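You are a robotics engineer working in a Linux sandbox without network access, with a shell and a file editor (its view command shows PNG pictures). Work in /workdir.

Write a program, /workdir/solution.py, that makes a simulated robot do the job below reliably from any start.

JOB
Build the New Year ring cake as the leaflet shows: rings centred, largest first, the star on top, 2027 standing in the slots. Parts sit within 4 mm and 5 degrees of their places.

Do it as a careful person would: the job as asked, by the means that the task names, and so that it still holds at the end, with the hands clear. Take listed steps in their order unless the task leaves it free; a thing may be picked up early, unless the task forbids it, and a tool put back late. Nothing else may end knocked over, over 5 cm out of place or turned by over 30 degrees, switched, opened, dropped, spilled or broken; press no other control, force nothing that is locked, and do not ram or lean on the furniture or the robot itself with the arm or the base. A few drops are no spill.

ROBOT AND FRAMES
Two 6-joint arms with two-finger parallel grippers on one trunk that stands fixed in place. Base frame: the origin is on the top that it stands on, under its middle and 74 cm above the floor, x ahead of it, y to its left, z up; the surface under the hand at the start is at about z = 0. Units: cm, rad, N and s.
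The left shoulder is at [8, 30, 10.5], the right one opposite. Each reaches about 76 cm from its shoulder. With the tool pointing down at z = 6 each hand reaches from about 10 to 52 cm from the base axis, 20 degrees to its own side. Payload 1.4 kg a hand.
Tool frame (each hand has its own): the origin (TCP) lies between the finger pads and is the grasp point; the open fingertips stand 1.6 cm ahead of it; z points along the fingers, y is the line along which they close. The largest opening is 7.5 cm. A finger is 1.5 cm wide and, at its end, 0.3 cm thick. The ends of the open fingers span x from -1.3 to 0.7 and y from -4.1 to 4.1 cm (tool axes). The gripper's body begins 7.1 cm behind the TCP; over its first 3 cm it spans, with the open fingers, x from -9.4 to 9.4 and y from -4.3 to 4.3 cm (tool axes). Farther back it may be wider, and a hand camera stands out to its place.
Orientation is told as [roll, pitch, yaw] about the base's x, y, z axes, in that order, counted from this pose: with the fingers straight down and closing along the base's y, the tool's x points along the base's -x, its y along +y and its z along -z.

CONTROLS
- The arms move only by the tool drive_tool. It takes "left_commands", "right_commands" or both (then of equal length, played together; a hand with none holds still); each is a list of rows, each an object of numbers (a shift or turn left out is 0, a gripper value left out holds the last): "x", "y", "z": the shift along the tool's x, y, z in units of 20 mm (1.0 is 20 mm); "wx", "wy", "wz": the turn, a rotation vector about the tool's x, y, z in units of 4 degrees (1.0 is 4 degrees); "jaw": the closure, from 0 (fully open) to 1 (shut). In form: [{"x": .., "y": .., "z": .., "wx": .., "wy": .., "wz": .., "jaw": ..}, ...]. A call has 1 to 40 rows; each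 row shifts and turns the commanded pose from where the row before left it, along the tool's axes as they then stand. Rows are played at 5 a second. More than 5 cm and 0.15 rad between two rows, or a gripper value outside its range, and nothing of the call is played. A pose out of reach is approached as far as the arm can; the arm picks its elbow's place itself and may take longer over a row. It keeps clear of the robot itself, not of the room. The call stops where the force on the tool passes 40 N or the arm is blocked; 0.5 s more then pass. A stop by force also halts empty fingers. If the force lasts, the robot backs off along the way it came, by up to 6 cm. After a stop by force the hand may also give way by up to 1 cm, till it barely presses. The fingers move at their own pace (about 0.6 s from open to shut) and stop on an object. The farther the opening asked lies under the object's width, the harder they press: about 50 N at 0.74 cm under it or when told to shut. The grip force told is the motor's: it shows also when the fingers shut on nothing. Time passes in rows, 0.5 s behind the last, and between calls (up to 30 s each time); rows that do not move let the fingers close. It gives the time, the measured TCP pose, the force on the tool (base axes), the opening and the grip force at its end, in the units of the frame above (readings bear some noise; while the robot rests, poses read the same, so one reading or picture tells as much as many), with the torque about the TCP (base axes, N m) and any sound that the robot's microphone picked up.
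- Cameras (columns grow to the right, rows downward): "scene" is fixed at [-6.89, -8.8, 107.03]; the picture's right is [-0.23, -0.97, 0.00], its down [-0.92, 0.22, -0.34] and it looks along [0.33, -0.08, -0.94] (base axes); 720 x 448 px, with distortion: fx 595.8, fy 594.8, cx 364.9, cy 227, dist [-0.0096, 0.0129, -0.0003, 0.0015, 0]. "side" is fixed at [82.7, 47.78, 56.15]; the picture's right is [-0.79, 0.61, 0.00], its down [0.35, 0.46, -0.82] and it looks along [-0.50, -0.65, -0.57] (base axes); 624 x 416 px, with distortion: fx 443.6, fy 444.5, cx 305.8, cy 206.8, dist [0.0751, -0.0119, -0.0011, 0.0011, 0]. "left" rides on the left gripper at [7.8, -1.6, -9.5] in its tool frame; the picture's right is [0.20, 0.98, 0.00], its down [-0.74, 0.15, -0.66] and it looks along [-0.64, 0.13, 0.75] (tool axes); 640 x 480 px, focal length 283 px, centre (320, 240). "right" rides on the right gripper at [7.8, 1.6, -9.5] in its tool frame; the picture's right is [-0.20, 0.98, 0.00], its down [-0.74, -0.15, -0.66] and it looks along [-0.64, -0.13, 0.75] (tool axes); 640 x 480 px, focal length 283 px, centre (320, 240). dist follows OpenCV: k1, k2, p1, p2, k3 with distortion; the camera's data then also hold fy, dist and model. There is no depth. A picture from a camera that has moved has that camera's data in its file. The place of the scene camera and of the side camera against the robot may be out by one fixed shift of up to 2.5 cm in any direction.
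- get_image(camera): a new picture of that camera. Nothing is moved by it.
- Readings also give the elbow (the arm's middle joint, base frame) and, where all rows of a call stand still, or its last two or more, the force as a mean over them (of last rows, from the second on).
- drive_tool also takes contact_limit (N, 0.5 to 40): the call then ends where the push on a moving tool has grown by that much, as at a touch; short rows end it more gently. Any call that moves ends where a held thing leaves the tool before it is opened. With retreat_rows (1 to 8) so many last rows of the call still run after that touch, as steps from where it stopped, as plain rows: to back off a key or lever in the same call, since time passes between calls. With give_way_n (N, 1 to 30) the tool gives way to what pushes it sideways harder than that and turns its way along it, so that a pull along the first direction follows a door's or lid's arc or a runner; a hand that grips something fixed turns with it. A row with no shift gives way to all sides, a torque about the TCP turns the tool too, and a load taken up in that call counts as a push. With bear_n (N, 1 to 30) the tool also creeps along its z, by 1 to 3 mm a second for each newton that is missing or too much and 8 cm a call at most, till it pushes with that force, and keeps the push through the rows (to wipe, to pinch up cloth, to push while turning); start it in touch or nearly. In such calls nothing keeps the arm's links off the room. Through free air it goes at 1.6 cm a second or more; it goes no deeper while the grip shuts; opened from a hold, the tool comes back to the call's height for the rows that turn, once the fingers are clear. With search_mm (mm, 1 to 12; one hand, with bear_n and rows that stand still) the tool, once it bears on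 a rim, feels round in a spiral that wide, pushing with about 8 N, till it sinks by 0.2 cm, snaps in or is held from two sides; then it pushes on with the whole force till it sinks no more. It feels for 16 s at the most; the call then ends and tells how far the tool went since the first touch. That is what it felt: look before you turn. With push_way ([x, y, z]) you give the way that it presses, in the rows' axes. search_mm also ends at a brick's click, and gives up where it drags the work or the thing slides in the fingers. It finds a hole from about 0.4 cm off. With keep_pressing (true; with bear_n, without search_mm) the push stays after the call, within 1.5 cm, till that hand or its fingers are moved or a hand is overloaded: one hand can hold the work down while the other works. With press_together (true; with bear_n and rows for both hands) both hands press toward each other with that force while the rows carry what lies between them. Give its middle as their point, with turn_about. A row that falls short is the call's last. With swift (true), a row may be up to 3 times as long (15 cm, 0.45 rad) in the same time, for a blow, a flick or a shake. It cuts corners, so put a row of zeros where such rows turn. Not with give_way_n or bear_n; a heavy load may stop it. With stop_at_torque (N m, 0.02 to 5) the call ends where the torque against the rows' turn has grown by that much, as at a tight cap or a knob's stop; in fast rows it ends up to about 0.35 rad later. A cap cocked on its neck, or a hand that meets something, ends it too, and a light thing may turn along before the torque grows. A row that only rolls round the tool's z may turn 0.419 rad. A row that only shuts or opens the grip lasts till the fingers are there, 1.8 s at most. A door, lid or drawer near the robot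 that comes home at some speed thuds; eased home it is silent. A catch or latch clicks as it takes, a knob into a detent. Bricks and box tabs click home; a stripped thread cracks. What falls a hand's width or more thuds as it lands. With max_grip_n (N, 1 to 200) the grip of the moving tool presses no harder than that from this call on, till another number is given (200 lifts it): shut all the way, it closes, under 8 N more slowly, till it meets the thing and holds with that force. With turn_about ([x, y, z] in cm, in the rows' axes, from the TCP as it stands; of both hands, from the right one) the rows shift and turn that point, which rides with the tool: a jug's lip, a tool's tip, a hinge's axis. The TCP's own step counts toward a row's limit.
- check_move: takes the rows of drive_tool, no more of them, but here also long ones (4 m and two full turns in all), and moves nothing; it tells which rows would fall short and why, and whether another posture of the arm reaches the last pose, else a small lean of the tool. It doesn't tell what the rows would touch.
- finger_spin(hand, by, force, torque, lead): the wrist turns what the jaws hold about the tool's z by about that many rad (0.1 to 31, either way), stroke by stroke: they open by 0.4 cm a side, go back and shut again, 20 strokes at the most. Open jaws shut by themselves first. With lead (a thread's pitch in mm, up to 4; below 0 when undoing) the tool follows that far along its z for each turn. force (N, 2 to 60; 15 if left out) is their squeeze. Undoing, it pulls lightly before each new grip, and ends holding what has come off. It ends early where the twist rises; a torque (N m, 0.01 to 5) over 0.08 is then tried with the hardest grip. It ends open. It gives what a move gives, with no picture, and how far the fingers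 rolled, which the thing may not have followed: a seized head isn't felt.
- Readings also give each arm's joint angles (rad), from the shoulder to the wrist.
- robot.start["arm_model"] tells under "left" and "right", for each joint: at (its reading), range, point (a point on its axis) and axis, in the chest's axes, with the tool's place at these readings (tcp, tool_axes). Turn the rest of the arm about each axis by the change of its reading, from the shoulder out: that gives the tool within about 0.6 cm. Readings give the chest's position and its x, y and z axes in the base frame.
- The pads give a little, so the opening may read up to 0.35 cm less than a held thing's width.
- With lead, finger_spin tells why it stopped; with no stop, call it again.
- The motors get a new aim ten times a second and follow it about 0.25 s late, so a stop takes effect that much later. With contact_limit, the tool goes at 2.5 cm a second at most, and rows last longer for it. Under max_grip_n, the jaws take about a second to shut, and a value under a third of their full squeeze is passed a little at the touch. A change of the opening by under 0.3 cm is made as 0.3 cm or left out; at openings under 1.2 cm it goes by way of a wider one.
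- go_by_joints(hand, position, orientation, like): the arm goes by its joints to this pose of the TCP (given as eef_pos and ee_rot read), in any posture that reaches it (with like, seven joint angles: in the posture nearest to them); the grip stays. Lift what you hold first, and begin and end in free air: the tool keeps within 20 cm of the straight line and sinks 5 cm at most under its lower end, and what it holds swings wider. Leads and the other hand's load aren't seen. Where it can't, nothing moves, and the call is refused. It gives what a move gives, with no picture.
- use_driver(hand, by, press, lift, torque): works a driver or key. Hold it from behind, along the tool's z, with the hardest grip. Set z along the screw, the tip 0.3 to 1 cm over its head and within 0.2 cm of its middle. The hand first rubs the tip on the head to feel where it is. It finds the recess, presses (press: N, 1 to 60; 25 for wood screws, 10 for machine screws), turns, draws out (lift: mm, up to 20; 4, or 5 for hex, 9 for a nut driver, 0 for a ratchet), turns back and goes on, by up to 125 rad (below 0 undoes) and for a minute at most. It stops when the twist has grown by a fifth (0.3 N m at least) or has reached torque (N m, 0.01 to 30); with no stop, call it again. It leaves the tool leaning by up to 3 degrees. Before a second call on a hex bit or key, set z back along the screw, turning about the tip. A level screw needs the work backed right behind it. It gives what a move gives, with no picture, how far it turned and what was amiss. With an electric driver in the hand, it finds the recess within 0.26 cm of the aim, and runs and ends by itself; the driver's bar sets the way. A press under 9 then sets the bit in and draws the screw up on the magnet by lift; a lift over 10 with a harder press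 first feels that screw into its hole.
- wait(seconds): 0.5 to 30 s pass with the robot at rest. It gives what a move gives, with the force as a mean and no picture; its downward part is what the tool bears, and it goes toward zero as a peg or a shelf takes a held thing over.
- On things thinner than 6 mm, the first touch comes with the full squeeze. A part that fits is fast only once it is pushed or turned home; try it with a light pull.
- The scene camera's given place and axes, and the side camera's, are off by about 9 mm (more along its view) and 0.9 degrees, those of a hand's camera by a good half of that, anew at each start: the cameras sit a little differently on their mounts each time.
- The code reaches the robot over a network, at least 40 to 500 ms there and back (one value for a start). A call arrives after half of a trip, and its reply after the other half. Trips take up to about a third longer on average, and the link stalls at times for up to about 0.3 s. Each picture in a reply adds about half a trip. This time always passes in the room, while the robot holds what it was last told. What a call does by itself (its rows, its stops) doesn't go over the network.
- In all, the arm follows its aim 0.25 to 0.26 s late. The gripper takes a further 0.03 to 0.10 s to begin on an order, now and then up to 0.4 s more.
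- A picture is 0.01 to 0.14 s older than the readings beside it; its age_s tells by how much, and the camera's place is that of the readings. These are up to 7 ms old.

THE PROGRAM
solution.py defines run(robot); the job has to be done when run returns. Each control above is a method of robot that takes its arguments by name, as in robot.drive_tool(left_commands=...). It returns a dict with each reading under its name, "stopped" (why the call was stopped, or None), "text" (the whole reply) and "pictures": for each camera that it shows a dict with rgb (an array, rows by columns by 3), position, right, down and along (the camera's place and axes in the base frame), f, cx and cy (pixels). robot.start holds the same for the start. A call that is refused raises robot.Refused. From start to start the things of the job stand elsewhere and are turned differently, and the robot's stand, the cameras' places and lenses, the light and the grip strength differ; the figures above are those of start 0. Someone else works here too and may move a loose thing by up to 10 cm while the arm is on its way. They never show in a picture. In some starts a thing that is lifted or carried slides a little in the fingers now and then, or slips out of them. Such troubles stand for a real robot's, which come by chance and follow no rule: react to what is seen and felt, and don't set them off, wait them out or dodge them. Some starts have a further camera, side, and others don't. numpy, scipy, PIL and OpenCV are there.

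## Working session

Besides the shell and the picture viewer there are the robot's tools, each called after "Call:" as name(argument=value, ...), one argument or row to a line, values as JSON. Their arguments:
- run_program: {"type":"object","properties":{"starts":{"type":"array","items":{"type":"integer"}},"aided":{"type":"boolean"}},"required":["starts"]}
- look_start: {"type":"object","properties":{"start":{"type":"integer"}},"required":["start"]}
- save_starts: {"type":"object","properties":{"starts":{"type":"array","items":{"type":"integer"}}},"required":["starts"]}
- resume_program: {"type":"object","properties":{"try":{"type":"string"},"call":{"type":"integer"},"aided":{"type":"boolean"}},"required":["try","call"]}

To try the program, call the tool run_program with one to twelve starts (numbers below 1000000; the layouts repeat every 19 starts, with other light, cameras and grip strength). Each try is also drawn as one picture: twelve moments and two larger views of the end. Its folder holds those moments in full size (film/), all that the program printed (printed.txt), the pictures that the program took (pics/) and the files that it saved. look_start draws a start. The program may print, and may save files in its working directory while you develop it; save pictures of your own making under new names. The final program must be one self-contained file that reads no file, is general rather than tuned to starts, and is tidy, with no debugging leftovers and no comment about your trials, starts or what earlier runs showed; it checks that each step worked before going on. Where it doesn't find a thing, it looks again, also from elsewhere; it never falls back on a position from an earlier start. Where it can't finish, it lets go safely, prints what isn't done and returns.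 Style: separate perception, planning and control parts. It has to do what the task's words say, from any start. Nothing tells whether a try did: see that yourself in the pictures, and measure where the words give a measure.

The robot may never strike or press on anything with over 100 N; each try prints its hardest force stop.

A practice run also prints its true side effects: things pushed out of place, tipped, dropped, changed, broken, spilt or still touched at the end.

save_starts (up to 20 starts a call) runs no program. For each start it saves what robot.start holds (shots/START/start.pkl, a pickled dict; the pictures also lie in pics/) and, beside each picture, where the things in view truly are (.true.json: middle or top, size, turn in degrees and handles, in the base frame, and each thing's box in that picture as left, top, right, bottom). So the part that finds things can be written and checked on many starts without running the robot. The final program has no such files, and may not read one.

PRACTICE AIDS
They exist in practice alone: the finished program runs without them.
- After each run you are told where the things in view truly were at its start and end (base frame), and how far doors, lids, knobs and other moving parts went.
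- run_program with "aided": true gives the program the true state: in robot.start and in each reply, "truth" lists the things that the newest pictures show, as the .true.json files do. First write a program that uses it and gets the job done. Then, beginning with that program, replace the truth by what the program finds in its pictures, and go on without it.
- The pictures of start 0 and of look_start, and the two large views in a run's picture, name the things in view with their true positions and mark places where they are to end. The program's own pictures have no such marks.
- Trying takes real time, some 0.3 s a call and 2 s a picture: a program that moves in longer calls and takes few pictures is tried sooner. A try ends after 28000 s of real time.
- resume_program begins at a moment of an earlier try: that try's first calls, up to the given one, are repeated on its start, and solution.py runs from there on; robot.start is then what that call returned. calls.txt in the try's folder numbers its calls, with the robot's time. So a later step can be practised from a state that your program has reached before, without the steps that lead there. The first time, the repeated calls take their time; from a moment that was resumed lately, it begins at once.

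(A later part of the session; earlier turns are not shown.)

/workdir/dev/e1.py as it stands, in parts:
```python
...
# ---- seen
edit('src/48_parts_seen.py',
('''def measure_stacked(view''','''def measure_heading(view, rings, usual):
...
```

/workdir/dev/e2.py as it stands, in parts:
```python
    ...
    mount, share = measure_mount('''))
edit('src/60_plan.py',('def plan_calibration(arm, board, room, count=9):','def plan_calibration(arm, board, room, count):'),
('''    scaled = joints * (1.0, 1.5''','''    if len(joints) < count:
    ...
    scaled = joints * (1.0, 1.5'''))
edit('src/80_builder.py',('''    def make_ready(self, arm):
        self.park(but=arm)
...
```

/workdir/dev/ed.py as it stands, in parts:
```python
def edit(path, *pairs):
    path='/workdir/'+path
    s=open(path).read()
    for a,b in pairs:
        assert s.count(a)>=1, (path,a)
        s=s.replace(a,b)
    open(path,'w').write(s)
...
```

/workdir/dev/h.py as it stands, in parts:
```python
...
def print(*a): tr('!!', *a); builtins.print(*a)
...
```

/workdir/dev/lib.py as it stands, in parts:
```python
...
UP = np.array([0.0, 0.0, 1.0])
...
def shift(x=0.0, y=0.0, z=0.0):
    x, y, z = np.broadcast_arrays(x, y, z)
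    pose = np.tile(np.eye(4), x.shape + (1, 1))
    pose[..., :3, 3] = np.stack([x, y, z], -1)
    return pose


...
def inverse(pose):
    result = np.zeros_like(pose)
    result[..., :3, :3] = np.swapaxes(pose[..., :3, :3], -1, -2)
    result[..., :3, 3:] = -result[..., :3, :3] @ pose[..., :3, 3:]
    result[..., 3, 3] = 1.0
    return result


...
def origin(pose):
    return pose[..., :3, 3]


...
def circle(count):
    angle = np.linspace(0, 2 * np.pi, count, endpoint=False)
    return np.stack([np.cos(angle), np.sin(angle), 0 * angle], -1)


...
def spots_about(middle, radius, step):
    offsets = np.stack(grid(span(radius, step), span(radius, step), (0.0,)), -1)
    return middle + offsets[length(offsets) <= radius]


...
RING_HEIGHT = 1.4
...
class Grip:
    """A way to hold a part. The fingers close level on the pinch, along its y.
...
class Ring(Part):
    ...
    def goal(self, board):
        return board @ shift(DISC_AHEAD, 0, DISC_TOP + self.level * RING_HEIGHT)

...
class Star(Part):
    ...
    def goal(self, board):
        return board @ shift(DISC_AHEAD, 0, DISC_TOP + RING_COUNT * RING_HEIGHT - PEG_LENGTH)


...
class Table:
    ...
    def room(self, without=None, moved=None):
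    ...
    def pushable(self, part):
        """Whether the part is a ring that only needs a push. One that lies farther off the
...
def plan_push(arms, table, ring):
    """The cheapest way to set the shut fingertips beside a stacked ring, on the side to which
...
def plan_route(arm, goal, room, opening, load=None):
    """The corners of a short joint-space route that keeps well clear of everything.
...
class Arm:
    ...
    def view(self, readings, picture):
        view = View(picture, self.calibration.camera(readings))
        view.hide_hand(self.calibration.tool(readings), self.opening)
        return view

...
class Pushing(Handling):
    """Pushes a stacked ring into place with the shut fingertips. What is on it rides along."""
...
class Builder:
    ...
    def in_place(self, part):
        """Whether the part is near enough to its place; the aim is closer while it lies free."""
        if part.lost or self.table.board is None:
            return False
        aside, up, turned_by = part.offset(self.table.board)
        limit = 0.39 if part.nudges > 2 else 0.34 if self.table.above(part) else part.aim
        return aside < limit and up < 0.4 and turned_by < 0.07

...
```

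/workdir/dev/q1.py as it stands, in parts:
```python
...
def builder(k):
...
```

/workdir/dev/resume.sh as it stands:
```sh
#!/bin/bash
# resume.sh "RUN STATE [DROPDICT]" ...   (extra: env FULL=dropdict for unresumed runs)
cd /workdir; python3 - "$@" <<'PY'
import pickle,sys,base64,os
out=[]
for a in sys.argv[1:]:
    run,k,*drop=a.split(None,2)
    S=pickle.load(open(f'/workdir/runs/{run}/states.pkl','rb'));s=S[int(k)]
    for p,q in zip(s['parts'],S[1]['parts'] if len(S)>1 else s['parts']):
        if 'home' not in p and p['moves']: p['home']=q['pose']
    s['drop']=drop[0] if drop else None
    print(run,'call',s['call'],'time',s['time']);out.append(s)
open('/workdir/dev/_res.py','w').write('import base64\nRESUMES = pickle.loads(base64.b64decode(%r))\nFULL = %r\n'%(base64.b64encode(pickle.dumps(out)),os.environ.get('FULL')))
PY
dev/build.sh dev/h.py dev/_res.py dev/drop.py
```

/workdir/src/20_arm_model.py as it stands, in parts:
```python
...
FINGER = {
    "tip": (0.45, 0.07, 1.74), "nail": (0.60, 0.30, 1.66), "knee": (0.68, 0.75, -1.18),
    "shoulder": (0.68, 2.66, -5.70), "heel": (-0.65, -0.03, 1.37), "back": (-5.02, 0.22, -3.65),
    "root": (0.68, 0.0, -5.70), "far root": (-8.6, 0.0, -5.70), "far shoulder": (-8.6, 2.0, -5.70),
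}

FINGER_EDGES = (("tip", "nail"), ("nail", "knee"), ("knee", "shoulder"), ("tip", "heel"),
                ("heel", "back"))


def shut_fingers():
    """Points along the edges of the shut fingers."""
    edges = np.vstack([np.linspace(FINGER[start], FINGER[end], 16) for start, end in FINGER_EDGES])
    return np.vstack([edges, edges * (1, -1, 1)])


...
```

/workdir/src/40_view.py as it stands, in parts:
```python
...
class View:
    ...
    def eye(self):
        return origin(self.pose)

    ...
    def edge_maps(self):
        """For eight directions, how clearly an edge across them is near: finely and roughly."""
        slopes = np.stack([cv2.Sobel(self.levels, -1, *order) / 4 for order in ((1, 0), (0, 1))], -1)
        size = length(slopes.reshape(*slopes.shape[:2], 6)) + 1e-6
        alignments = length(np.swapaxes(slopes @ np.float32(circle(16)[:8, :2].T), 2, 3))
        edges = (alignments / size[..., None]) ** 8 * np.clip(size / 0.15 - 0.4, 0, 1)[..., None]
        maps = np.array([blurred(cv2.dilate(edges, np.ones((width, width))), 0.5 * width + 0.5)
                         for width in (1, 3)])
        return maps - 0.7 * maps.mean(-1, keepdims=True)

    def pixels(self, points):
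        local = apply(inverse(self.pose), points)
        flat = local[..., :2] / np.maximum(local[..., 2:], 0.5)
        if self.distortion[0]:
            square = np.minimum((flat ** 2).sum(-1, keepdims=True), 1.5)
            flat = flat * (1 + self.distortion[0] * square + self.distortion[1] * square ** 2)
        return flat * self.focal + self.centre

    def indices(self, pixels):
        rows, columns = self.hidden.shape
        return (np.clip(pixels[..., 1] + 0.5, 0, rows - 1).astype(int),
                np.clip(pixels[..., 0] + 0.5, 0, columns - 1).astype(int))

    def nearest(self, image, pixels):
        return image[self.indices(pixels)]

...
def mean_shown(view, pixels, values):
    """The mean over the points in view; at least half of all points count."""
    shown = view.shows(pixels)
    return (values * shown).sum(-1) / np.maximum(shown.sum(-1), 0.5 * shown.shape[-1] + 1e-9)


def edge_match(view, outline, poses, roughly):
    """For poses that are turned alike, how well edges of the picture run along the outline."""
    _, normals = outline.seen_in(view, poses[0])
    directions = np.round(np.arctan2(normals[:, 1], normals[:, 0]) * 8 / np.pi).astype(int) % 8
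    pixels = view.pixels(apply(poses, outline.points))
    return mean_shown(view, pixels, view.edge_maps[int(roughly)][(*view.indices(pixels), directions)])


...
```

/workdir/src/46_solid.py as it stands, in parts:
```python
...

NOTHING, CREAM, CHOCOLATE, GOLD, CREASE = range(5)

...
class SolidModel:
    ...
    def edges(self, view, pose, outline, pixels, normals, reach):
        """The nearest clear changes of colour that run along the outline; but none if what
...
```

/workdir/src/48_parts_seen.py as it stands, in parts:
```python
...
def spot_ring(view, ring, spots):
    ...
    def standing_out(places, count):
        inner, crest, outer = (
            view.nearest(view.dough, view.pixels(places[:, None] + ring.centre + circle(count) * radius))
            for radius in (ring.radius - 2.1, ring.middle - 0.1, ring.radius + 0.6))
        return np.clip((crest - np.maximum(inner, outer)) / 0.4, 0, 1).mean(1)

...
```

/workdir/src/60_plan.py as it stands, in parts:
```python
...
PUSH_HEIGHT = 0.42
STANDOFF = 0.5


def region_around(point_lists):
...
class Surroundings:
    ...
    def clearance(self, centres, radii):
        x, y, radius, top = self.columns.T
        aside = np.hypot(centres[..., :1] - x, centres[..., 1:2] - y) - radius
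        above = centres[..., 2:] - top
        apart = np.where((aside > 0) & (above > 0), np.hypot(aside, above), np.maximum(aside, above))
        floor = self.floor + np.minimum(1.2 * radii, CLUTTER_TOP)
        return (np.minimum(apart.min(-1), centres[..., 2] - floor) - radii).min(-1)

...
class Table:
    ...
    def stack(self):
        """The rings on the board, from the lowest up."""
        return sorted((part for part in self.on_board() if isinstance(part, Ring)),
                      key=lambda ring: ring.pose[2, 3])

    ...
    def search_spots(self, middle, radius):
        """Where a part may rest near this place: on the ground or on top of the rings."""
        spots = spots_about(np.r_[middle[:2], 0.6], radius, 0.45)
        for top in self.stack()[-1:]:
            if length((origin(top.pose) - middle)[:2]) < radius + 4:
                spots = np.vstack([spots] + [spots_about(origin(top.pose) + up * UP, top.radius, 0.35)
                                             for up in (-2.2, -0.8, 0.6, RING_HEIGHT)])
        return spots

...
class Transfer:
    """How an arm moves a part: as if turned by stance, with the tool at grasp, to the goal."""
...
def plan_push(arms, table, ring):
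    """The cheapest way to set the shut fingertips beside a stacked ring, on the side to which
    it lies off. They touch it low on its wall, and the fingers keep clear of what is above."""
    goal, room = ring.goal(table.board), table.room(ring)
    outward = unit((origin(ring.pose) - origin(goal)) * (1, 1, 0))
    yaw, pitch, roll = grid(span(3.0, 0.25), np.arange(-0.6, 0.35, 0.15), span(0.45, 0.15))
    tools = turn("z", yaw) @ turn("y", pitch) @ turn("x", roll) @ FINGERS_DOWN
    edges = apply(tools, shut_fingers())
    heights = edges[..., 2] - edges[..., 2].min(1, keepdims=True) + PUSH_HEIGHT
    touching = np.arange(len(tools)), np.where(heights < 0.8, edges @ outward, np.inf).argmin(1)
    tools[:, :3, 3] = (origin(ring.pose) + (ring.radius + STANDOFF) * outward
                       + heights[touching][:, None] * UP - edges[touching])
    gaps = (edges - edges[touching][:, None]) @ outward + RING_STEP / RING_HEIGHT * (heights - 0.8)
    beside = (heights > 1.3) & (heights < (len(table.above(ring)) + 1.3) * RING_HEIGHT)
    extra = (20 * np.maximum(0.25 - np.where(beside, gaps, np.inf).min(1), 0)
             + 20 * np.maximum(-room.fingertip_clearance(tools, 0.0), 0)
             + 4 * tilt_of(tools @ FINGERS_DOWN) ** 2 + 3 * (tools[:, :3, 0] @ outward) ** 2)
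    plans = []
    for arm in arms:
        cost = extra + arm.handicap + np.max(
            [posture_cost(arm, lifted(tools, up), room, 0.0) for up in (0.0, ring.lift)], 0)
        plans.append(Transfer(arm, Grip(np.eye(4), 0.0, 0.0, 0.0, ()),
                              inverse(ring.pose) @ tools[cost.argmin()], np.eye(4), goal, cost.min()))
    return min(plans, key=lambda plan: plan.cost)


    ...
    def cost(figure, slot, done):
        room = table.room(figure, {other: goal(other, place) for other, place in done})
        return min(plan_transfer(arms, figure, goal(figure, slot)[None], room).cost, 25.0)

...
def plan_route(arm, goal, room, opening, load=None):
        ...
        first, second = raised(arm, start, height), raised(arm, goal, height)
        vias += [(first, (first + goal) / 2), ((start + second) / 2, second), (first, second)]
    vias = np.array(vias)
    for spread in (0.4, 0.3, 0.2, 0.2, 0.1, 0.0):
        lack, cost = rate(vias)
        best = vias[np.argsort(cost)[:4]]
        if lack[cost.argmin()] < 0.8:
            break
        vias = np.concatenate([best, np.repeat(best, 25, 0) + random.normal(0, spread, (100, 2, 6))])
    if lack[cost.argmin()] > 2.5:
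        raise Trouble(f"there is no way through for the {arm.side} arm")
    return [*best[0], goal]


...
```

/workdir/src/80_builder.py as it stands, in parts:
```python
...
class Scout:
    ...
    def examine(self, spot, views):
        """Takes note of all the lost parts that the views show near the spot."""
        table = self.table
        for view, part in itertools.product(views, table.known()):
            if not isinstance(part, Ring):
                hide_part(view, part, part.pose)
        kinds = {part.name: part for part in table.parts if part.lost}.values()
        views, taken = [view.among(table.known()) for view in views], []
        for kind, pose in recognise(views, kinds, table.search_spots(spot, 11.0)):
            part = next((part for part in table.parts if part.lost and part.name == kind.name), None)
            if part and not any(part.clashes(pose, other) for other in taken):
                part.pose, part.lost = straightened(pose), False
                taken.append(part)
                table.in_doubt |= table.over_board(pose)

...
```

```bash
cd /workdir; export OMP_NUM_THREADS=1; sed -n 1,32p src/42_board.py; cat > /tmp/e.py <<'E'
import sys,re; sys.path.insert(0,'dev')
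from ed import edit,cut
edit('src/40_view.py',("        slopes = np.stack([cv2.Sobel(self.levels, -1, *order) / 4 for order in ((1, 0), (0, 1))], -1)\n","        slopes = np.stack([cv2.Sobel(self.levels, -1, *way) / 4 for way in ((1, 0), (0, 1))], -1)\n"),
("    return mean_shown(view, pixels, view.edge_maps[int(roughly)][(*view.indices(pixels), directions)])\n","    edges = view.edge_maps[int(roughly)]\n    return mean_shown(view, pixels, edges[(*view.indices(pixels), directions)])\n"))
edit('src/48_parts_seen.py',('''        inner, crest, outer = (
            view.nearest(view.dough, view.pixels(places[:, None] + ring.centre + circle(count) * radius))
''','''        middles = places[:, None] + ring.centre
        inner, crest, outer = (
            view.nearest(view.dough, view.pixels(middles + circle(count) * radius))
'''))
edit('src/46_solid.py',("NOTHING, CREAM, CHOCOLATE, GOLD, CREASE = range(5)","CREAM, CHOCOLATE, GOLD, CREASE = range(1, 5)"))
edit('src/60_plan.py',("        apart = np.where((aside > 0) & (above > 0), np.hypot(aside, above), np.maximum(aside, above))\n","        apart = np.where(np.minimum(aside, above) > 0, np.hypot(aside, above),\n                         np.maximum(aside, above))\n"),
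('''                spots = np.vstack([spots] + [spots_about(origin(top.pose) + up * UP, top.radius, 0.35)
                                             for up in (-2.2, -0.8, 0.6, RING_HEIGHT)])
''','''                layers = [spots_about(origin(top.pose) + up * UP, top.radius, 0.35)
                          for up in (-2.2, -0.8, 0.6, RING_HEIGHT)]
                spots = np.vstack([spots, *layers])
'''),('''        plans.append(Transfer(arm, Grip(np.eye(4), 0.0, 0.0, 0.0, ()),
                              inverse(ring.pose) @ tools[cost.argmin()], np.eye(4), goal, cost.min()))
''','''        grasp = inverse(ring.pose) @ tools[cost.argmin()]
        plans.append(Transfer(arm, NO_GRIP, grasp, np.eye(4), goal, cost.min()))
'''),("STANDOFF = 0.5\n","STANDOFF = 0.5\nNO_GRIP = Grip(np.eye(4), width=0.0, opening=0.0, below=0.0, pitches=())\n"),
("        vias = np.concatenate([best, np.repeat(best, 25, 0) + random.normal(0, spread, (100, 2, 6))])\n","        varied = np.repeat(best, 25, 0) + random.normal(0, spread, (100, 2, 6))\n        vias = np.concatenate([best, varied])\n"))
edit('src/80_builder.py',("            part = next((part for part in table.parts if part.lost and part.name == kind.name), None)\n","            part = next((one for one in table.parts if one.lost and one.name == kind.name), None)\n"))
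edit('src/20_arm_model.py',('''}

FINGER_EDGES''','''}
FINGER_EDGES'''))
E
python3 /tmp/e.py; awk 'length>100{print FILENAME": "FNR": "$0}' src/*.py; dev/resume.sh
```

```text
# ======================================================================================
# Perception: the fingers and the board
# ======================================================================================

WORKPLACE = np.array([30.0, 0.0, 0.0])
REACH = 85.0


class FingerModel:
    """The silhouettes of both open fingers in the tool frame."""

    roughness = 0.4
    EDGES = (("tip", "nail", 2, (0, 0, 1)), ("nail", "knee", 8, (0, 1, 0)),
             ("knee", "shoulder", 16, (0, 1, 0)), ("tip", "heel", 5, (0, -1, 0)),
             ("heel", "back", 16, (0, -1, 0)))

    def __init__(self, opening):
        self.opening = opening

    def outline(self, eye):
        pieces = []
        for sign, (start, end, count, outward) in itertools.product((-1, 1), self.EDGES):
            ends = (np.array([FINGER[start], FINGER[end]]) + (0, self.opening / 2, 0))
            pieces.append(Outline.line(*ends * (1, sign, 1), np.multiply(outward, (1, sign, 1)),
                                       count))
        return Outline.join(pieces)

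    def edges(self, view, pose, outline, pixels, normals, reach):
        offsets, size = find_steps(view, view.brightness, pixels, normals, reach)
        return offsets, size > 0.05
```

```bash
cd /workdir; cat > /tmp/e.py <<'E'
import sys,re; sys.path.insert(0,'dev')
from ed import edit,cut
edit('src/42_board.py',('''    EDGES = (("tip", "nail", 2, (0, 0, 1)), ("nail", "knee", 8, (0, 1, 0)),
             ("knee", "shoulder", 16, (0, 1, 0)), ("tip", "heel", 5, (0, -1, 0)),
             ("heel", "back", 16, (0, -1, 0)))
''',''),("self.EDGES","FINGER_EDGES"))
edit('src/20_arm_model.py',('''FINGER_EDGES = (("tip", "nail"), ("nail", "knee"), ("knee", "shoulder"), ("tip", "heel"),
                ("heel", "back"))
''','''# Its edges: from which corner to which, by how many points each is seen, and the way outward.
FINGER_EDGES = (("tip", "nail", 2, (0, 0, 1)), ("nail", "knee", 8, (0, 1, 0)),
                ("knee", "shoulder", 16, (0, 1, 0)), ("tip", "heel", 5, (0, -1, 0)),
                ("heel", "back", 16, (0, -1, 0)))
'''),("    edges = np.vstack([np.linspace(FINGER[start], FINGER[end], 16) for start, end in FINGER_EDGES])\n","    edges = np.vstack([np.linspace(FINGER[start], FINGER[end], 16)\n                       for start, end, _, _ in FINGER_EDGES])\n"))
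E
python3 /tmp/e.py; dev/resume.sh; cd dev; OMP_NUM_THREADS=1 python3 - <<'E'
from q1 import *
b=builder(0);t=b.table
for p in t.rings[:4]: p.pose=p.goal(t.board)
p=t.rings[3];p.pose=shift(.3,.2)@p.pose;print(t.pushable(p),t.pushable(t.rings[0]),t.pushable(t.star),b.in_place(p));pl=plan_push(b.arms,t,p);print(pl.cost,Pushing(t,p,pl).left)
a=b.arms[0];print(len(plan_route(a,a.parked,t.room(),7.5)))
E
rm -rf /tmp/src_batchC; cp -r /workdir/src /tmp/src_batchC
```

```text
True True False False
2.620868465267186 0.36055512754539615
3
```

Call:
run_program(
  starts=[400,401,403,406,407,410,411,412,413,414,416,417],
  aided=true,
)

```text
start 400: the program did not end by itself; ended at 102 s after 47 calls; force stops 0; side effects: none; picture: runs/057_start400/film.png
truly, at the start (base frame, cm): slate cake board middle [40.4, -20.8, 1.0], turned -93.0 degrees; almond ring middle [23.5, 13.7, 1.1], turned -91.0 degrees; almond ring middle [44.8, -60.0, 1.1], turned -95.0 degrees; almond ring middle [39.5, 1.8, 1.1], turned -91.0 degrees; almond ring middle [32.3, -46.5, 1.1], turned -95.0 degrees; almond ring middle [25.7, -60.7, 1.1], turned -95.0 degrees; almond ring middle [42.9, 16.5, 1.1], turned -91.0 degrees; almond ring middle [23.5, 13.7, 1.1], turned -91.0 degrees; almond ring middle [44.8, -60.0, 1.1], turned -95.0 degrees; almond ring middle [39.5, 1.8, 1.1], turned -91.0 degrees; almond ring middle [32.3, -46.5, 1.1], turned -95.0 degrees; chocolate star topper middle [19.5, -1.2, 3.9], turned -91.0 degrees; chocolate figure two middle [19.8, -17.6, 3.7], turned -93.0 degrees; chocolate figure zero middle [19.1, -29.6, 3.7], turned -93.0 degrees; chocolate figure two middle [19.5, -23.6, 3.7], turned -93.0 degrees; chocolate figure seven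 middle [20.1, -11.7, 3.7], turned -93.0 degrees
truly, at the end (base frame, cm): slate cake board middle [40.4, -20.8, 1.0], turned -93.0 degrees; almond ring middle [23.5, 13.7, 1.1], turned -91.0 degrees; almond ring middle [44.8, -60.0, 1.1], turned -95.0 degrees; almond ring middle [39.5, 1.8, 1.1], turned -91.0 degrees; almond ring middle [32.3, -46.5, 1.1], turned -95.0 degrees; almond ring middle [25.7, -60.7, 1.1], turned -95.0 degrees; almond ring middle [42.9, 16.5, 1.1], turned -91.0 degrees; almond ring middle [23.5, 13.7, 1.1], turned -91.0 degrees; almond ring middle [44.8, -60.0, 1.1], turned -95.0 degrees; almond ring middle [39.5, 1.8, 1.1], turned -91.0 degrees; almond ring middle [32.3, -46.5, 1.1], turned -95.0 degrees; chocolate star topper middle [19.5, -1.2, 3.9], turned -91.0 degrees; chocolate figure two middle [19.8, -17.6, 3.7], turned -93.0 degrees; chocolate figure zero middle [19.1, -29.6, 3.7], turned -93.0 degrees; chocolate figure two middle [19.5, -23.6, 3.7], turned -93.0 degrees; chocolate figure seven middle [20.1, -11.7, 3.7], turned -93.0 degrees

start 401: the program ran to its end; ended at 1613 s after 763 calls; force stops 0; side effects: rc ring7 broken; picture: runs/057_start401/film.png
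truly, at the start (base frame, cm): slate cake board middle [36.5, 3.8, 1.0], turned -91.0 degrees; almond ring middle [22.3, 38.5, 1.1], turned -89.0 degrees; almond ring middle [49.9, -35.0, 1.1], turned -96.0 degrees; almond ring middle [38.9, 27.4, 1.1], turned -89.0 degrees; almond ring middle [37.8, -21.1, 1.1], turned -96.0 degrees; almond ring middle [30.8, -35.1, 1.1], turned -96.0 degrees; almond ring middle [41.5, 42.3, 1.1], turned -89.0 degrees; almond ring middle [22.3, 38.5, 1.1], turned -89.0 degrees; almond ring middle [49.9, -35.0, 1.1], turned -96.0 degrees; almond ring middle [38.9, 27.4, 1.1], turned -89.0 degrees; almond ring middle [37.8, -21.1, 1.1], turned -96.0 degrees; chocolate star topper middle [19.0, 23.4, 3.9], turned -89.0 degrees; chocolate figure two middle [15.9, 6.7, 3.7], turned -105.0 degrees; chocolate figure zero middle [12.8, -4.9, 3.7], turned -105.0 degrees; chocolate figure two middle [14.3, 0.9, 3.7], turned -105.0 degrees; chocolate figure seven middle [17.4, 12.4, 3.7], turned -105.0 degrees
truly, at the end (base frame, cm): slate cake board middle [36.5, 3.8, 1.0], turned -91.0 degrees; almond ring middle [39.1, 3.8, 1.9], turned -180.0 degrees; almond ring middle [38.7, 3.7, 3.3], turned -36.0 degrees; almond ring middle [39.0, 3.6, 4.7], turned -137.0 degrees; almond ring middle [38.9, 3.6, 6.1], turned -82.0 degrees; almond ring middle [39.2, 3.9, 7.5], turned -30.0 degrees; almond ring middle [39.0, 3.7, 8.9], turned -152.0 degrees; almond ring middle [39.2, 3.6, 10.3], turned -140.0 degrees; almond ring middle [37.9, 1.9, 1.6], turned -90.0 degrees; almond ring middle [38.9, 27.4, 1.1], turned -89.0 degrees; almond ring middle [37.8, -21.1, 1.1], turned -96.0 degrees; chocolate star topper middle [19.0, 23.4, 3.9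], turned -89.0 degrees; chocolate figure two middle [15.9, 6.7, 3.7], turned -105.0 degrees; chocolate figure zero middle [12.8, -4.9, 3.7], turned -105.0 degrees; chocolate figure two middle [14.3, 0.9, 3.7], turned -105.0 degrees; chocolate figure seven middle [17.4, 12.4, 3.7], turned -105.0 degrees
Trouble: the left arm was stopped: stopped in row 1 (left hand): the held thing left the tool; the commanded pose is now the measured one
Trouble: the 7.6 cm ring gives too much in the fingers
Trouble: the left arm was stopped: stopped in row 5 (left hand): the held thing left the tool; the commanded pose is now the measured one
Trouble: the left arm was stopped: stopped in row 1 (left hand): the held thing left the tool; the commanded pose is now the measured one
Trouble: the 8.8 cm ring gives too much in the fingers
Trouble: the 7.6 cm ring is not in the fingers
Trouble: the 7.6 cm ring is nowhere to be seen
Giving up: the 7.6 cm ring is nowhere to be seen
Not in place: the 7.6 cm ring, the 6.4 cm ring, the 5.2 cm ring, the star, a figure 2, a figure 0, a figure 2, a figure 7.

start 403: the program did not end by itself; ended at 95 s after 44 calls; force stops 0; side effects: none; picture: runs/057_start403/film.png
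truly, at the start (base frame, cm): slate cake board middle [41.5, -21.0, 1.0], turned -90.0 degrees; almond ring middle [28.8, 13.4, 1.1], turned -90.0 degrees; almond ring middle [53.4, -56.6, 1.1], turned -94.0 degrees; almond ring middle [45.1, 1.9, 1.1], turned -90.0 degrees; almond ring middle [40.8, -43.2, 1.1], turned -94.0 degrees; almond ring middle [34.3, -57.4, 1.1], turned -94.0 degrees; almond ring middle [48.1, 16.7, 1.1], turned -90.0 degrees; almond ring middle [28.8, 13.4, 1.1], turned -90.0 degrees; almond ring middle [53.4, -56.6, 1.1], turned -94.0 degrees; almond ring middle [45.1, 1.9, 1.1], turned -90.0 degrees; almond ring middle [40.8, -43.2, 1.1], turned -94.0 degrees; chocolate star topper middle [25.1, -1.6, 3.9], turned -90.0 degrees; chocolate figure two middle [22.0, -17.6, 3.7], turned -106.0 degrees; chocolate figure zero middle [18.7, -29.2, 3.7], turned -106.0 degrees; chocolate figure two middle [20.3, -23.3, 3.7], turned -106.0 degrees; chocolate figure seven middle [23.6, -11.9, 3.7], turned -106.0 degrees
truly, at the end (base frame, cm): slate cake board middle [41.5, -21.0, 1.0], turned -90.0 degrees; almond ring middle [28.8, 13.4, 1.1], turned -90.0 degrees; almond ring middle [53.4, -56.6, 1.1], turned -94.0 degrees; almond ring middle [45.1, 1.9, 1.1], turned -90.0 degrees; almond ring middle [40.8, -43.2, 1.1], turned -94.0 degrees; almond ring middle [34.3, -57.4, 1.1], turned -94.0 degrees; almond ring middle [48.1, 16.7, 1.1], turned -90.0 degrees; almond ring middle [28.8, 13.4, 1.1], turned -90.0 degrees; almond ring middle [53.4, -56.6, 1.1], turned -94.0 degrees; almond ring middle [45.1, 1.9, 1.1], turned -90.0 degrees; almond ring middle [40.8, -43.2, 1.1], turned -94.0 degrees; chocolate star topper middle [25.1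, -1.6, 3.9], turned -90.0 degrees; chocolate figure two middle [22.0, -17.6, 3.7], turned -106.0 degrees; chocolate figure zero middle [18.7, -29.2, 3.7], turned -106.0 degrees; chocolate figure two middle [20.3, -23.3, 3.7], turned -106.0 degrees; chocolate figure seven middle [23.6, -11.9, 3.7], turned -106.0 degrees

start 406: the program did not end by itself; ended at 126 s after 45 calls; force stops 0; side effects: none; picture: runs/057_start406/film.png
truly, at the start (base frame, cm): slate cake board middle [41.9, -20.5, 1.0], turned -91.0 degrees; almond ring middle [29.4, 13.1, 1.1], turned -92.0 degrees; almond ring middle [55.5, -54.5, 1.1], turned -89.0 degrees; almond ring middle [45.3, 1.0, 1.1], turned -92.0 degrees; almond ring middle [41.7, -42.3, 1.1], turned -89.0 degrees; almond ring middle [36.5, -57.1, 1.1], turned -89.0 degrees; almond ring middle [48.8, 15.7, 1.1], turned -92.0 degrees; almond ring middle [29.4, 13.1, 1.1], turned -92.0 degrees; almond ring middle [55.5, -54.5, 1.1], turned -89.0 degrees; almond ring middle [45.3, 1.0, 1.1], turned -92.0 degrees; almond ring middle [41.7, -42.3, 1.1], turned -89.0 degrees; chocolate star topper middle [25.2, -1.8, 3.9], turned -92.0 degrees; chocolate figure two middle [18.8, -19.7, 3.7], turned -76.0 degrees; chocolate figure zero middle [21.7, -31.4, 3.7], turned -76.0 degrees; chocolate figure two middle [20.2, -25.6, 3.7], turned -76.0 degrees; chocolate figure seven middle [17.3, -14.0, 3.7], turned -76.0 degrees
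truly, at the end (base frame, cm): slate cake board middle [41.9, -20.5, 1.0], turned -91.0 degrees; almond ring middle [29.4, 13.1, 1.1], turned -92.0 degrees; almond ring middle [55.5, -54.5, 1.1], turned -89.0 degrees; almond ring middle [45.3, 1.0, 1.1], turned -92.0 degrees; almond ring middle [41.7, -42.3, 1.1], turned -89.0 degrees; almond ring middle [36.5, -57.1, 1.1], turned -89.0 degrees; almond ring middle [48.8, 15.7, 1.1], turned -92.0 degrees; almond ring middle [29.4, 13.1, 1.1], turned -92.0 degrees; almond ring middle [55.5, -54.5, 1.1], turned -89.0 degrees; almond ring middle [45.3, 1.0, 1.1], turned -92.0 degrees; almond ring middle [41.7, -42.3, 1.1], turned -89.0 degrees; chocolate star topper middle [25.2, -1.8, 3.9], turned -92.0 degrees; chocolate figure two middle [18.8, -19.7, 3.7], turned -76.0 degrees; chocolate figure zero middle [21.7, -31.4, 3.7], turned -76.0 degrees; chocolate figure two middle [20.2, -25.6, 3.7], turned -76.0 degrees; chocolate figure seven middle [17.3, -14.0, 3.7], turned -76.0 degrees

start 407: the program did not end by itself; ended at 110 s after 47 calls; force stops 0; side effects: none; picture: runs/057_start407/film.png
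truly, at the start (base frame, cm): slate cake board middle [42.4, -21.4, 1.0], turned -88.0 degrees; almond ring middle [23.8, 13.2, 1.1], turned -88.0 degrees; almond ring middle [44.6, -55.4, 1.1], turned -88.0 degrees; almond ring middle [40.5, 2.4, 1.1], turned -88.0 degrees; almond ring middle [30.7, -43.5, 1.1], turned -88.0 degrees; almond ring middle [25.7, -58.4, 1.1], turned -88.0 degrees; almond ring middle [42.9, 17.3, 1.1], turned -88.0 degrees; almond ring middle [23.8, 13.2, 1.1], turned -88.0 degrees; almond ring middle [44.6, -55.4, 1.1], turned -88.0 degrees; almond ring middle [40.5, 2.4, 1.1], turned -88.0 degrees; almond ring middle [30.7, -43.5, 1.1], turned -88.0 degrees; chocolate star topper middle [20.7, -1.9, 3.9], turned -88.0 degrees; chocolate figure two middle [21.6, -17.9, 3.7], turned -100.0 degrees; chocolate figure zero middle [19.5, -29.7, 3.7], turned -100.0 degrees; chocolate figure two middle [20.5, -23.8, 3.7], turned -100.0 degrees; chocolate figure seven middle [22.7, -12.1, 3.7], turned -100.0 degrees
truly, at the end (base frame, cm): slate cake board middle [42.4, -21.4, 1.0], turned -88.0 degrees; almond ring middle [23.8, 13.2, 1.1], turned -88.0 degrees; almond ring middle [44.6, -55.4, 1.1], turned -88.0 degrees; almond ring middle [40.5, 2.4, 1.1], turned -88.0 degrees; almond ring middle [30.7, -43.5, 1.1], turned -88.0 degrees; almond ring middle [25.7, -58.4, 1.1], turned -88.0 degrees; almond ring middle [42.9, 17.3, 1.1], turned -88.0 degrees; almond ring middle [23.8, 13.2, 1.1], turned -88.0 degrees; almond ring middle [44.6, -55.4, 1.1], turned -88.0 degrees; almond ring middle [40.5, 2.4, 1.1], turned -88.0 degrees; almond ring middle [30.7, -43.5, 1.1], turned -88.0 degrees; chocolate star topper middle [20.7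, -1.9, 3.9], turned -88.0 degrees; chocolate figure two middle [21.6, -17.9, 3.7], turned -100.0 degrees; chocolate figure zero middle [19.5, -29.7, 3.7], turned -100.0 degrees; chocolate figure two middle [20.5, -23.8, 3.7], turned -100.0 degrees; chocolate figure seven middle [22.7, -12.1, 3.7], turned -100.0 degrees

start 410: the program ran to its end; ended at 2026 s after 883 calls; force stops 0; side effects: none; picture: runs/057_start410/film.png
truly, at the start (base frame, cm): slate cake board middle [38.2, 4.7, 1.0], turned -90.0 degrees; almond ring middle [24.3, 38.9, 1.1], turned -92.0 degrees; almond ring middle [43.5, -35.8, 1.1], turned -100.0 degrees; almond ring middle [40.3, 26.9, 1.1], turned -92.0 degrees; almond ring middle [32.3, -21.2, 1.1], turned -100.0 degrees; almond ring middle [24.4, -34.7, 1.1], turned -100.0 degrees; almond ring middle [43.7, 41.6, 1.1], turned -92.0 degrees; almond ring middle [24.3, 38.9, 1.1], turned -92.0 degrees; almond ring middle [43.5, -35.8, 1.1], turned -100.0 degrees; almond ring middle [40.3, 26.9, 1.1], turned -92.0 degrees; almond ring middle [32.3, -21.2, 1.1], turned -100.0 degrees; chocolate star topper middle [20.2, 24.0, 3.9], turned -92.0 degrees; chocolate figure two middle [15.8, 6.6, 3.7], turned -116.0 degrees; chocolate figure zero middle [10.6, -4.3, 3.7], turned -116.0 degrees; chocolate figure two middle [13.2, 1.2, 3.7], turned -116.0 degrees; chocolate figure seven middle [18.4, 11.9, 3.7], turned -116.0 degrees
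truly, at the end (base frame, cm): slate cake board middle [38.2, 4.7, 1.0], turned -90.0 degrees; almond ring middle [40.8, 4.7, 1.9], turned -166.0 degrees; almond ring middle [40.7, 4.8, 3.3], turned -31.0 degrees; almond ring middle [40.6, 4.5, 4.7], turned -121.0 degrees; almond ring middle [40.8, 4.8, 6.1], turned -86.0 degrees; almond ring middle [40.7, 4.8, 7.5], turned -19.0 degrees; almond ring middle [40.8, 4.6, 8.9], turned -152.0 degrees; almond ring middle [40.9, 4.7, 10.3], turned -117.0 degrees; almond ring middle [40.7, 4.7, 11.7], turned -74.0 degrees; almond ring middle [40.7, 4.6, 13.1], turned -103.0 degrees; almond ring middle [40.7, 4.7, 14.5], turned -75.0 degrees; chocolate star topper middle [40.6, 4.7, 17.6], turned -90.0 degrees; chocolate figure two middle [27.9, 12.3, 4.1], turned -89.0 degrees; chocolate figure zero middle [10.6, -4.3, 3.7], turned -116.0 degrees; chocolate figure two middle [13.2, 1.2, 3.7], turned -116.0 degrees; chocolate figure seven middle [18.4, 11.9, 3.7], turned -116.0 degrees
Trouble: the 13.6 cm ring is not where it was
Trouble: the 13.6 cm ring is not where it was
Trouble: the left arm cannot reach
Giving up: the time is up
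Not in place: a figure 0, a figure 2, a figure 7.

start 411: the program ran to its end; ended at 1413 s after 750 calls; force stops 0; side effects: none; picture: runs/057_start411/film.png
truly, at the start (base frame, cm): slate cake board middle [39.7, -21.0, 1.0], turned -92.0 degrees; almond ring middle [30.2, 12.5, 1.1], turned -90.0 degrees; almond ring middle [48.1, -61.1, 1.1], turned -103.0 degrees; almond ring middle [46.5, 1.0, 1.1], turned -90.0 degrees; almond ring middle [37.8, -45.9, 1.1], turned -103.0 degrees; almond ring middle [29.1, -59.0, 1.1], turned -103.0 degrees; almond ring middle [49.5, 15.8, 1.1], turned -90.0 degrees; almond ring middle [30.2, 12.5, 1.1], turned -90.0 degrees; almond ring middle [48.1, -61.1, 1.1], turned -103.0 degrees; almond ring middle [46.5, 1.0, 1.1], turned -90.0 degrees; almond ring middle [37.8, -45.9, 1.1], turned -103.0 degrees; chocolate star topper middle [26.5, -2.5, 3.9], turned -90.0 degrees; chocolate figure two middle [19.6, -17.8, 3.7], turned -89.0 degrees; chocolate figure zero middle [19.8, -29.8, 3.7], turned -89.0 degrees; chocolate figure two middle [19.7, -23.7, 3.7], turned -89.0 degrees; chocolate figure seven middle [19.5, -11.8, 3.7], turned -89.0 degrees
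truly, at the end (base frame, cm): slate cake board middle [39.7, -21.0, 1.0], turned -92.0 degrees; almond ring middle [42.0, -21.0, 1.9], turned -126.0 degrees; almond ring middle [42.2, -21.0, 3.3], turned -75.0 degrees; almond ring middle [42.3, -21.1, 4.7], turned -92.0 degrees; almond ring middle [42.3, -21.1, 6.1], turned -61.0 degrees; almond ring middle [42.0, -21.1, 7.5], turned -39.0 degrees; almond ring middle [42.3, -21.1, 8.9], turned -87.0 degrees; almond ring middle [42.2, -21.1, 10.3], turned -108.0 degrees; almond ring middle [42.2, -21.0, 11.7], turned -32.0 degrees; almond ring middle [42.2, -21.0, 13.1], turned -107.0 degrees; almond ring middle [42.2, -21.0, 14.5], turned -76.0 degrees; chocolate star topper middle [42.1, -21.0, 17.6], turned -92.0 degrees; chocolate figure two middle [29.4, -23.2, 4.1], turned -92.0 degrees; chocolate figure zero middle [29.5, -18.1, 4.1], turned -91.0 degrees; chocolate figure two middle [29.7, -13.1, 4.1], turned -91.0 degrees; chocolate figure seven middle [29.2, -28.2, 4.1], turned -92.0 degrees
Trouble: the right arm was stopped: stopped in row 13 (right hand): the held thing left the tool; the commanded pose is now the measured one
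Trouble: the right arm was stopped: stopped in row 12 (right hand): the held thing left the tool; the commanded pose is now the measured one
The cake is built.

start 412: the program ran to its end; ended at 1125 s after 672 calls; force stops 0; side effects: none; picture: runs/057_start412/film.png
truly, at the start (base frame, cm): slate cake board middle [41.5, -21.0, 1.0], turned -90.0 degrees; almond ring middle [27.9, 13.3, 1.1], turned -89.0 degrees; almond ring middle [50.9, -60.6, 1.1], turned -98.0 degrees; almond ring middle [44.5, 2.2, 1.1], turned -89.0 degrees; almond ring middle [39.3, -46.4, 1.1], turned -98.0 degrees; almond ring middle [31.8, -60.2, 1.1], turned -98.0 degrees; almond ring middle [47.1, 17.0, 1.1], turned -89.0 degrees; almond ring middle [27.9, 13.3, 1.1], turned -89.0 degrees; almond ring middle [50.9, -60.6, 1.1], turned -98.0 degrees; almond ring middle [44.5, 2.2, 1.1], turned -89.0 degrees; almond ring middle [39.3, -46.4, 1.1], turned -98.0 degrees; chocolate star topper middle [24.6, -1.8, 3.9], turned -89.0 degrees; chocolate figure two middle [18.8, -17.7, 3.7], turned -92.0 degrees; chocolate figure zero middle [18.4, -29.7, 3.7], turned -92.0 degrees; chocolate figure two middle [18.6, -23.7, 3.7], turned -92.0 degrees; chocolate figure seven middle [18.9, -11.8, 3.7], turned -92.0 degrees
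truly, at the end (base frame, cm): slate cake board middle [41.5, -21.0, 1.0], turned -90.0 degrees; almond ring middle [44.0, -20.9, 1.9], turned -166.0 degrees; almond ring middle [44.0, -20.9, 3.3], turned -37.0 degrees; almond ring middle [44.0, -21.1, 4.7], turned -91.0 degrees; almond ring middle [44.0, -21.0, 6.1], turned -70.0 degrees; almond ring middle [44.0, -20.9, 7.5], turned -37.0 degrees; almond ring middle [44.1, -20.9, 8.9], turned -130.0 degrees; almond ring middle [44.0, -21.0, 10.3], turned -120.0 degrees; almond ring middle [44.0, -21.0, 11.7], turned -63.0 degrees; almond ring middle [44.1, -21.0, 13.1], turned -104.0 degrees; almond ring middle [44.0, -20.9, 14.5], turned -60.0 degrees; chocolate star topper middle [44.1, -20.9, 17.6], turned -91.0 degrees; chocolate figure two middle [31.3, -23.5, 4.1], turned -90.0 degrees; chocolate figure zero middle [31.2, -18.4, 4.1], turned -90.0 degrees; chocolate figure two middle [31.3, -13.5, 4.1], turned -90.0 degrees; chocolate figure seven middle [31.3, -28.6, 4.1], turned -90.0 degrees
The cake is built.

start 413: the program ran to its end; ended at 857 s after 363 calls; force stops 0; side effects: rc ring4 broken; picture: runs/057_start413/film.png
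truly, at the start (base frame, cm): slate cake board middle [35.7, -26.4, 1.0], turned -91.0 degrees; almond ring middle [24.8, 8.8, 1.1], turned -89.0 degrees; almond ring middle [42.0, -65.6, 1.1], turned -104.0 degrees; almond ring middle [41.2, -2.5, 1.1], turned -89.0 degrees; almond ring middle [31.8, -50.2, 1.1], turned -104.0 degrees; almond ring middle [23.0, -63.2, 1.1], turned -104.0 degrees; almond ring middle [44.0, 12.3, 1.1], turned -89.0 degrees; almond ring middle [24.8, 8.8, 1.1], turned -89.0 degrees; almond ring middle [42.0, -65.6, 1.1], turned -104.0 degrees; almond ring middle [41.2, -2.5, 1.1], turned -89.0 degrees; almond ring middle [31.8, -50.2, 1.1], turned -104.0 degrees; chocolate star topper middle [21.3, -6.3, 3.9], turned -89.0 degrees; chocolate figure two middle [14.8, -23.2, 3.7], turned -88.0 degrees; chocolate figure zero middle [15.1, -35.2, 3.7], turned -88.0 degrees; chocolate figure two middle [14.9, -29.2, 3.7], turned -88.0 degrees; chocolate figure seven middle [14.6, -17.3, 3.7], turned -88.0 degrees
truly, at the end (base frame, cm): slate cake board middle [35.7, -26.4, 1.0], turned -91.0 degrees; almond ring middle [38.2, -26.3, 1.9], turned -160.0 degrees; almond ring middle [38.2, -26.7, 3.3], turned -28.0 degrees; almond ring middle [38.2, -26.5, 4.7], turned -136.0 degrees; almond ring middle [38.7, -26.0, 6.1], turned -79.0 degrees; almond ring middle [30.6, -61.8, 1.3], turned -100.0 degrees; almond ring middle [44.0, 12.3, 1.1], turned -89.0 degrees; almond ring middle [24.8, 8.8, 1.1], turned -89.0 degrees; almond ring middle [42.0, -65.6, 1.1], turned -104.0 degrees; almond ring middle [41.2, -2.5, 1.1], turned -89.0 degrees; almond ring middle [31.8, -50.2, 1.1], turned -104.0 degrees; chocolate star topper middle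 [21.3, -6.3, 3.9], turned -89.0 degrees; chocolate figure two middle [14.8, -23.2, 3.7], turned -88.0 degrees; chocolate figure zero middle [15.1, -35.2, 3.7], turned -88.0 degrees; chocolate figure two middle [14.9, -29.2, 3.7], turned -88.0 degrees; chocolate figure seven middle [14.6, -17.3, 3.7], turned -88.0 degrees
Trouble: the right arm was stopped: stopped in row 18 (right hand): the held thing left the tool; the commanded pose is now the measured one
Trouble: the 11.2 cm ring is nowhere to be seen
Giving up: the 11.2 cm ring is nowhere to be seen
Not in place: the 12.4 cm ring, the 11.2 cm ring, the 10.0 cm ring, the 8.8 cm ring, the 7.6 cm ring, the 6.4 cm ring, the 5.2 cm ring, the star, a figure 2, a figure 0, a figure 2, a figure 7.

start 414: the program ran to its end; ended at 1773 s after 973 calls; force stops 1, the hardest at 40 N; side effects: none; picture: runs/057_start414/film.png
truly, at the start (base frame, cm): slate cake board middle [36.5, -26.0, 1.0], turned -90.0 degrees; almond ring middle [24.3, 8.5, 1.1], turned -92.0 degrees; almond ring middle [31.6, -62.2, 1.1], turned -91.0 degrees; almond ring middle [40.2, -3.7, 1.1], turned -92.0 degrees; almond ring middle [18.4, -49.3, 1.1], turned -91.0 degrees; almond ring middle [12.6, -63.9, 1.1], turned -91.0 degrees; almond ring middle [43.7, 11.0, 1.1], turned -92.0 degrees; almond ring middle [24.3, 8.5, 1.1], turned -92.0 degrees; almond ring middle [31.6, -62.2, 1.1], turned -91.0 degrees; almond ring middle [40.2, -3.7, 1.1], turned -92.0 degrees; almond ring middle [18.4, -49.3, 1.1], turned -91.0 degrees; chocolate star topper middle [20.0, -6.4, 3.9], turned -92.0 degrees; chocolate figure two middle [15.9, -22.8, 3.7], turned -87.0 degrees; chocolate figure zero middle [16.5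, -34.8, 3.7], turned -87.0 degrees; chocolate figure two middle [16.2, -28.8, 3.7], turned -87.0 degrees; chocolate figure seven middle [15.7, -16.9, 3.7], turned -87.0 degrees
truly, at the end (base frame, cm): slate cake board middle [36.5, -26.0, 1.0], turned -90.0 degrees; almond ring middle [39.0, -25.9, 1.9], turned -158.0 degrees; almond ring middle [39.0, -26.0, 3.3], turned -51.0 degrees; almond ring middle [39.1, -25.8, 4.7], turned -136.0 degrees; almond ring middle [38.6, -26.0, 6.1], turned 11.0 degrees; almond ring middle [39.3, -25.6, 7.5], turned 88.0 degrees; almond ring middle [18.3, -61.5, 1.1], turned 147.0 degrees; almond ring middle [24.3, 8.5, 1.1], turned -92.0 degrees; almond ring middle [31.6, -62.2, 1.1], turned -91.0 degrees; almond ring middle [40.2, -3.7, 1.1], turned -92.0 degrees; almond ring middle [18.4, -49.3, 1.1], turned -91.0 degrees; chocolate star topper middle [20.0, -6.4, 3.9], turned -92.0 degrees; chocolate figure two middle [15.9, -22.8, 3.7], turned -87.0 degrees; chocolate figure zero middle [16.5, -34.8, 3.7], turned -87.0 degrees; chocolate figure two middle [16.2, -28.8, 3.7], turned -87.0 degrees; chocolate figure seven middle [15.7, -16.9, 3.7], turned -87.0 degrees
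Trouble: the right arm was stopped: stopped in row 9 (right hand): the held thing left the tool; the commanded pose is now the measured one
Trouble: the right arm was stopped: stopped in row 18 (right hand): the held thing left the tool; the commanded pose is now the measured one
Trouble: the right arm was stopped: stopped in row 14 (right hand): the held thing left the tool; the commanded pose is now the measured one
Trouble: the right arm was stopped: stopped in row 2 (right hand): the force on the tool passed its limit at 40 N (the readings are from after the stop); the commanded pose is now the measured one
Trouble: the right arm was stopped: stopped in row 16 (right hand): the held thing left the tool; the commanded pose is now the measured one
Trouble: the 11.2 cm ring is not where it was
Trouble: the 11.2 cm ring is not where it was
Trouble: the 10.0 cm ring is not where it was
Trouble: the 10.0 cm ring is not where it was
Trouble: the 10.0 cm ring is not where it was
Trouble: the 10.0 cm ring is not where it was
Trouble: the 10.0 cm ring is not where it was
Trouble: the right arm was stopped: stopped in row 1 (right hand): the held thing left the tool; the commanded pose is now the measured one
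Trouble: the right arm was stopped: stopped in row 5 (right hand): the held thing left the tool; the commanded pose is now the measured one
Giving up: the 11.2 cm ring does not get to its place
Not in place: the 11.2 cm ring, the 10.0 cm ring, the 8.8 cm ring, the 7.6 cm ring, the 6.4 cm ring, the 5.2 cm ring, the star, a figure 2, a figure 0, a figure 2, a figure 7.

start 416: the program did not end by itself; ended at 134 s after 46 calls; force stops 0; side effects: none; picture: runs/057_start416/film.png
truly, at the start (base frame, cm): slate cake board middle [40.6, -20.5, 1.0], turned -91.0 degrees; almond ring middle [21.2, 13.0, 1.1], turned -89.0 degrees; almond ring middle [46.6, -58.6, 1.1], turned -94.0 degrees; almond ring middle [37.8, 1.9, 1.1], turned -89.0 degrees; almond ring middle [34.0, -45.2, 1.1], turned -94.0 degrees; almond ring middle [27.5, -59.5, 1.1], turned -94.0 degrees; almond ring middle [40.5, 16.7, 1.1], turned -89.0 degrees; almond ring middle [21.2, 13.0, 1.1], turned -89.0 degrees; almond ring middle [46.6, -58.6, 1.1], turned -94.0 degrees; almond ring middle [37.8, 1.9, 1.1], turned -89.0 degrees; almond ring middle [34.0, -45.2, 1.1], turned -94.0 degrees; chocolate star topper middle [17.8, -2.0, 3.9], turned -89.0 degrees; chocolate figure two middle [21.3, -17.4, 3.7], turned -84.0 degrees; chocolate figure zero middle [22.5, -29.4, 3.7], turned -84.0 degrees; chocolate figure two middle [21.9, -23.4, 3.7], turned -84.0 degrees; chocolate figure seven middle [20.7, -11.5, 3.7], turned -84.0 degrees
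truly, at the end (base frame, cm): slate cake board middle [40.6, -20.5, 1.0], turned -91.0 degrees; almond ring middle [21.2, 13.0, 1.1], turned -89.0 degrees; almond ring middle [46.6, -58.6, 1.1], turned -94.0 degrees; almond ring middle [37.8, 1.9, 1.1], turned -89.0 degrees; almond ring middle [34.0, -45.2, 1.1], turned -94.0 degrees; almond ring middle [27.5, -59.5, 1.1], turned -94.0 degrees; almond ring middle [40.5, 16.7, 1.1], turned -89.0 degrees; almond ring middle [21.2, 13.0, 1.1], turned -89.0 degrees; almond ring middle [46.6, -58.6, 1.1], turned -94.0 degrees; almond ring middle [37.8, 1.9, 1.1], turned -89.0 degrees; almond ring middle [34.0, -45.2, 1.1], turned -94.0 degrees; chocolate star topper middle [17.8, -2.0, 3.9], turned -89.0 degrees; chocolate figure two middle [21.3, -17.4, 3.7], turned -84.0 degrees; chocolate figure zero middle [22.5, -29.4, 3.7], turned -84.0 degrees; chocolate figure two middle [21.9, -23.4, 3.7], turned -84.0 degrees; chocolate figure seven middle [20.7, -11.5, 3.7], turned -84.0 degrees

start 417: the program did not end by itself; ended at 99 s after 44 calls; force stops 0; side effects: none; picture: runs/057_start417/film.png
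truly, at the start (base frame, cm): slate cake board middle [43.2, -20.8, 1.0], turned -90.0 degrees; almond ring middle [30.2, 12.5, 1.1], turned -90.0 degrees; almond ring middle [52.2, -58.6, 1.1], turned -93.0 degrees; almond ring middle [46.5, 1.0, 1.1], turned -90.0 degrees; almond ring middle [39.5, -45.3, 1.1], turned -93.0 degrees; almond ring middle [33.1, -59.6, 1.1], turned -93.0 degrees; almond ring middle [49.5, 15.8, 1.1], turned -90.0 degrees; almond ring middle [30.2, 12.5, 1.1], turned -90.0 degrees; almond ring middle [52.2, -58.6, 1.1], turned -93.0 degrees; almond ring middle [46.5, 1.0, 1.1], turned -90.0 degrees; almond ring middle [39.5, -45.3, 1.1], turned -93.0 degrees; chocolate star topper middle [26.5, -2.5, 3.9], turned -90.0 degrees; chocolate figure two middle [21.7, -20.3, 3.7], turned -67.0 degrees; chocolate figure zero middle [26.3, -31.4, 3.7], turned -67.0 degrees; chocolate figure two middle [24.0, -25.8, 3.7], turned -67.0 degrees; chocolate figure seven middle [19.4, -14.8, 3.7], turned -67.0 degrees
truly, at the end (base frame, cm): slate cake board middle [43.2, -20.8, 1.0], turned -90.0 degrees; almond ring middle [30.2, 12.5, 1.1], turned -90.0 degrees; almond ring middle [52.2, -58.6, 1.1], turned -93.0 degrees; almond ring middle [46.5, 1.0, 1.1], turned -90.0 degrees; almond ring middle [39.5, -45.3, 1.1], turned -93.0 degrees; almond ring middle [33.1, -59.6, 1.1], turned -93.0 degrees; almond ring middle [49.5, 15.8, 1.1], turned -90.0 degrees; almond ring middle [30.2, 12.5, 1.1], turned -90.0 degrees; almond ring middle [52.2, -58.6, 1.1], turned -93.0 degrees; almond ring middle [46.5, 1.0, 1.1], turned -90.0 degrees; almond ring middle [39.5, -45.3, 1.1], turned -93.0 degrees; chocolate star topper middle [26.5, -2.5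, 3.9], turned -90.0 degrees; chocolate figure two middle [21.7, -20.3, 3.7], turned -67.0 degrees; chocolate figure zero middle [26.3, -31.4, 3.7], turned -67.0 degrees; chocolate figure two middle [24.0, -25.8, 3.7], turned -67.0 degrees; chocolate figure seven middle [19.4, -14.8, 3.7], turned -67.0 degrees
```

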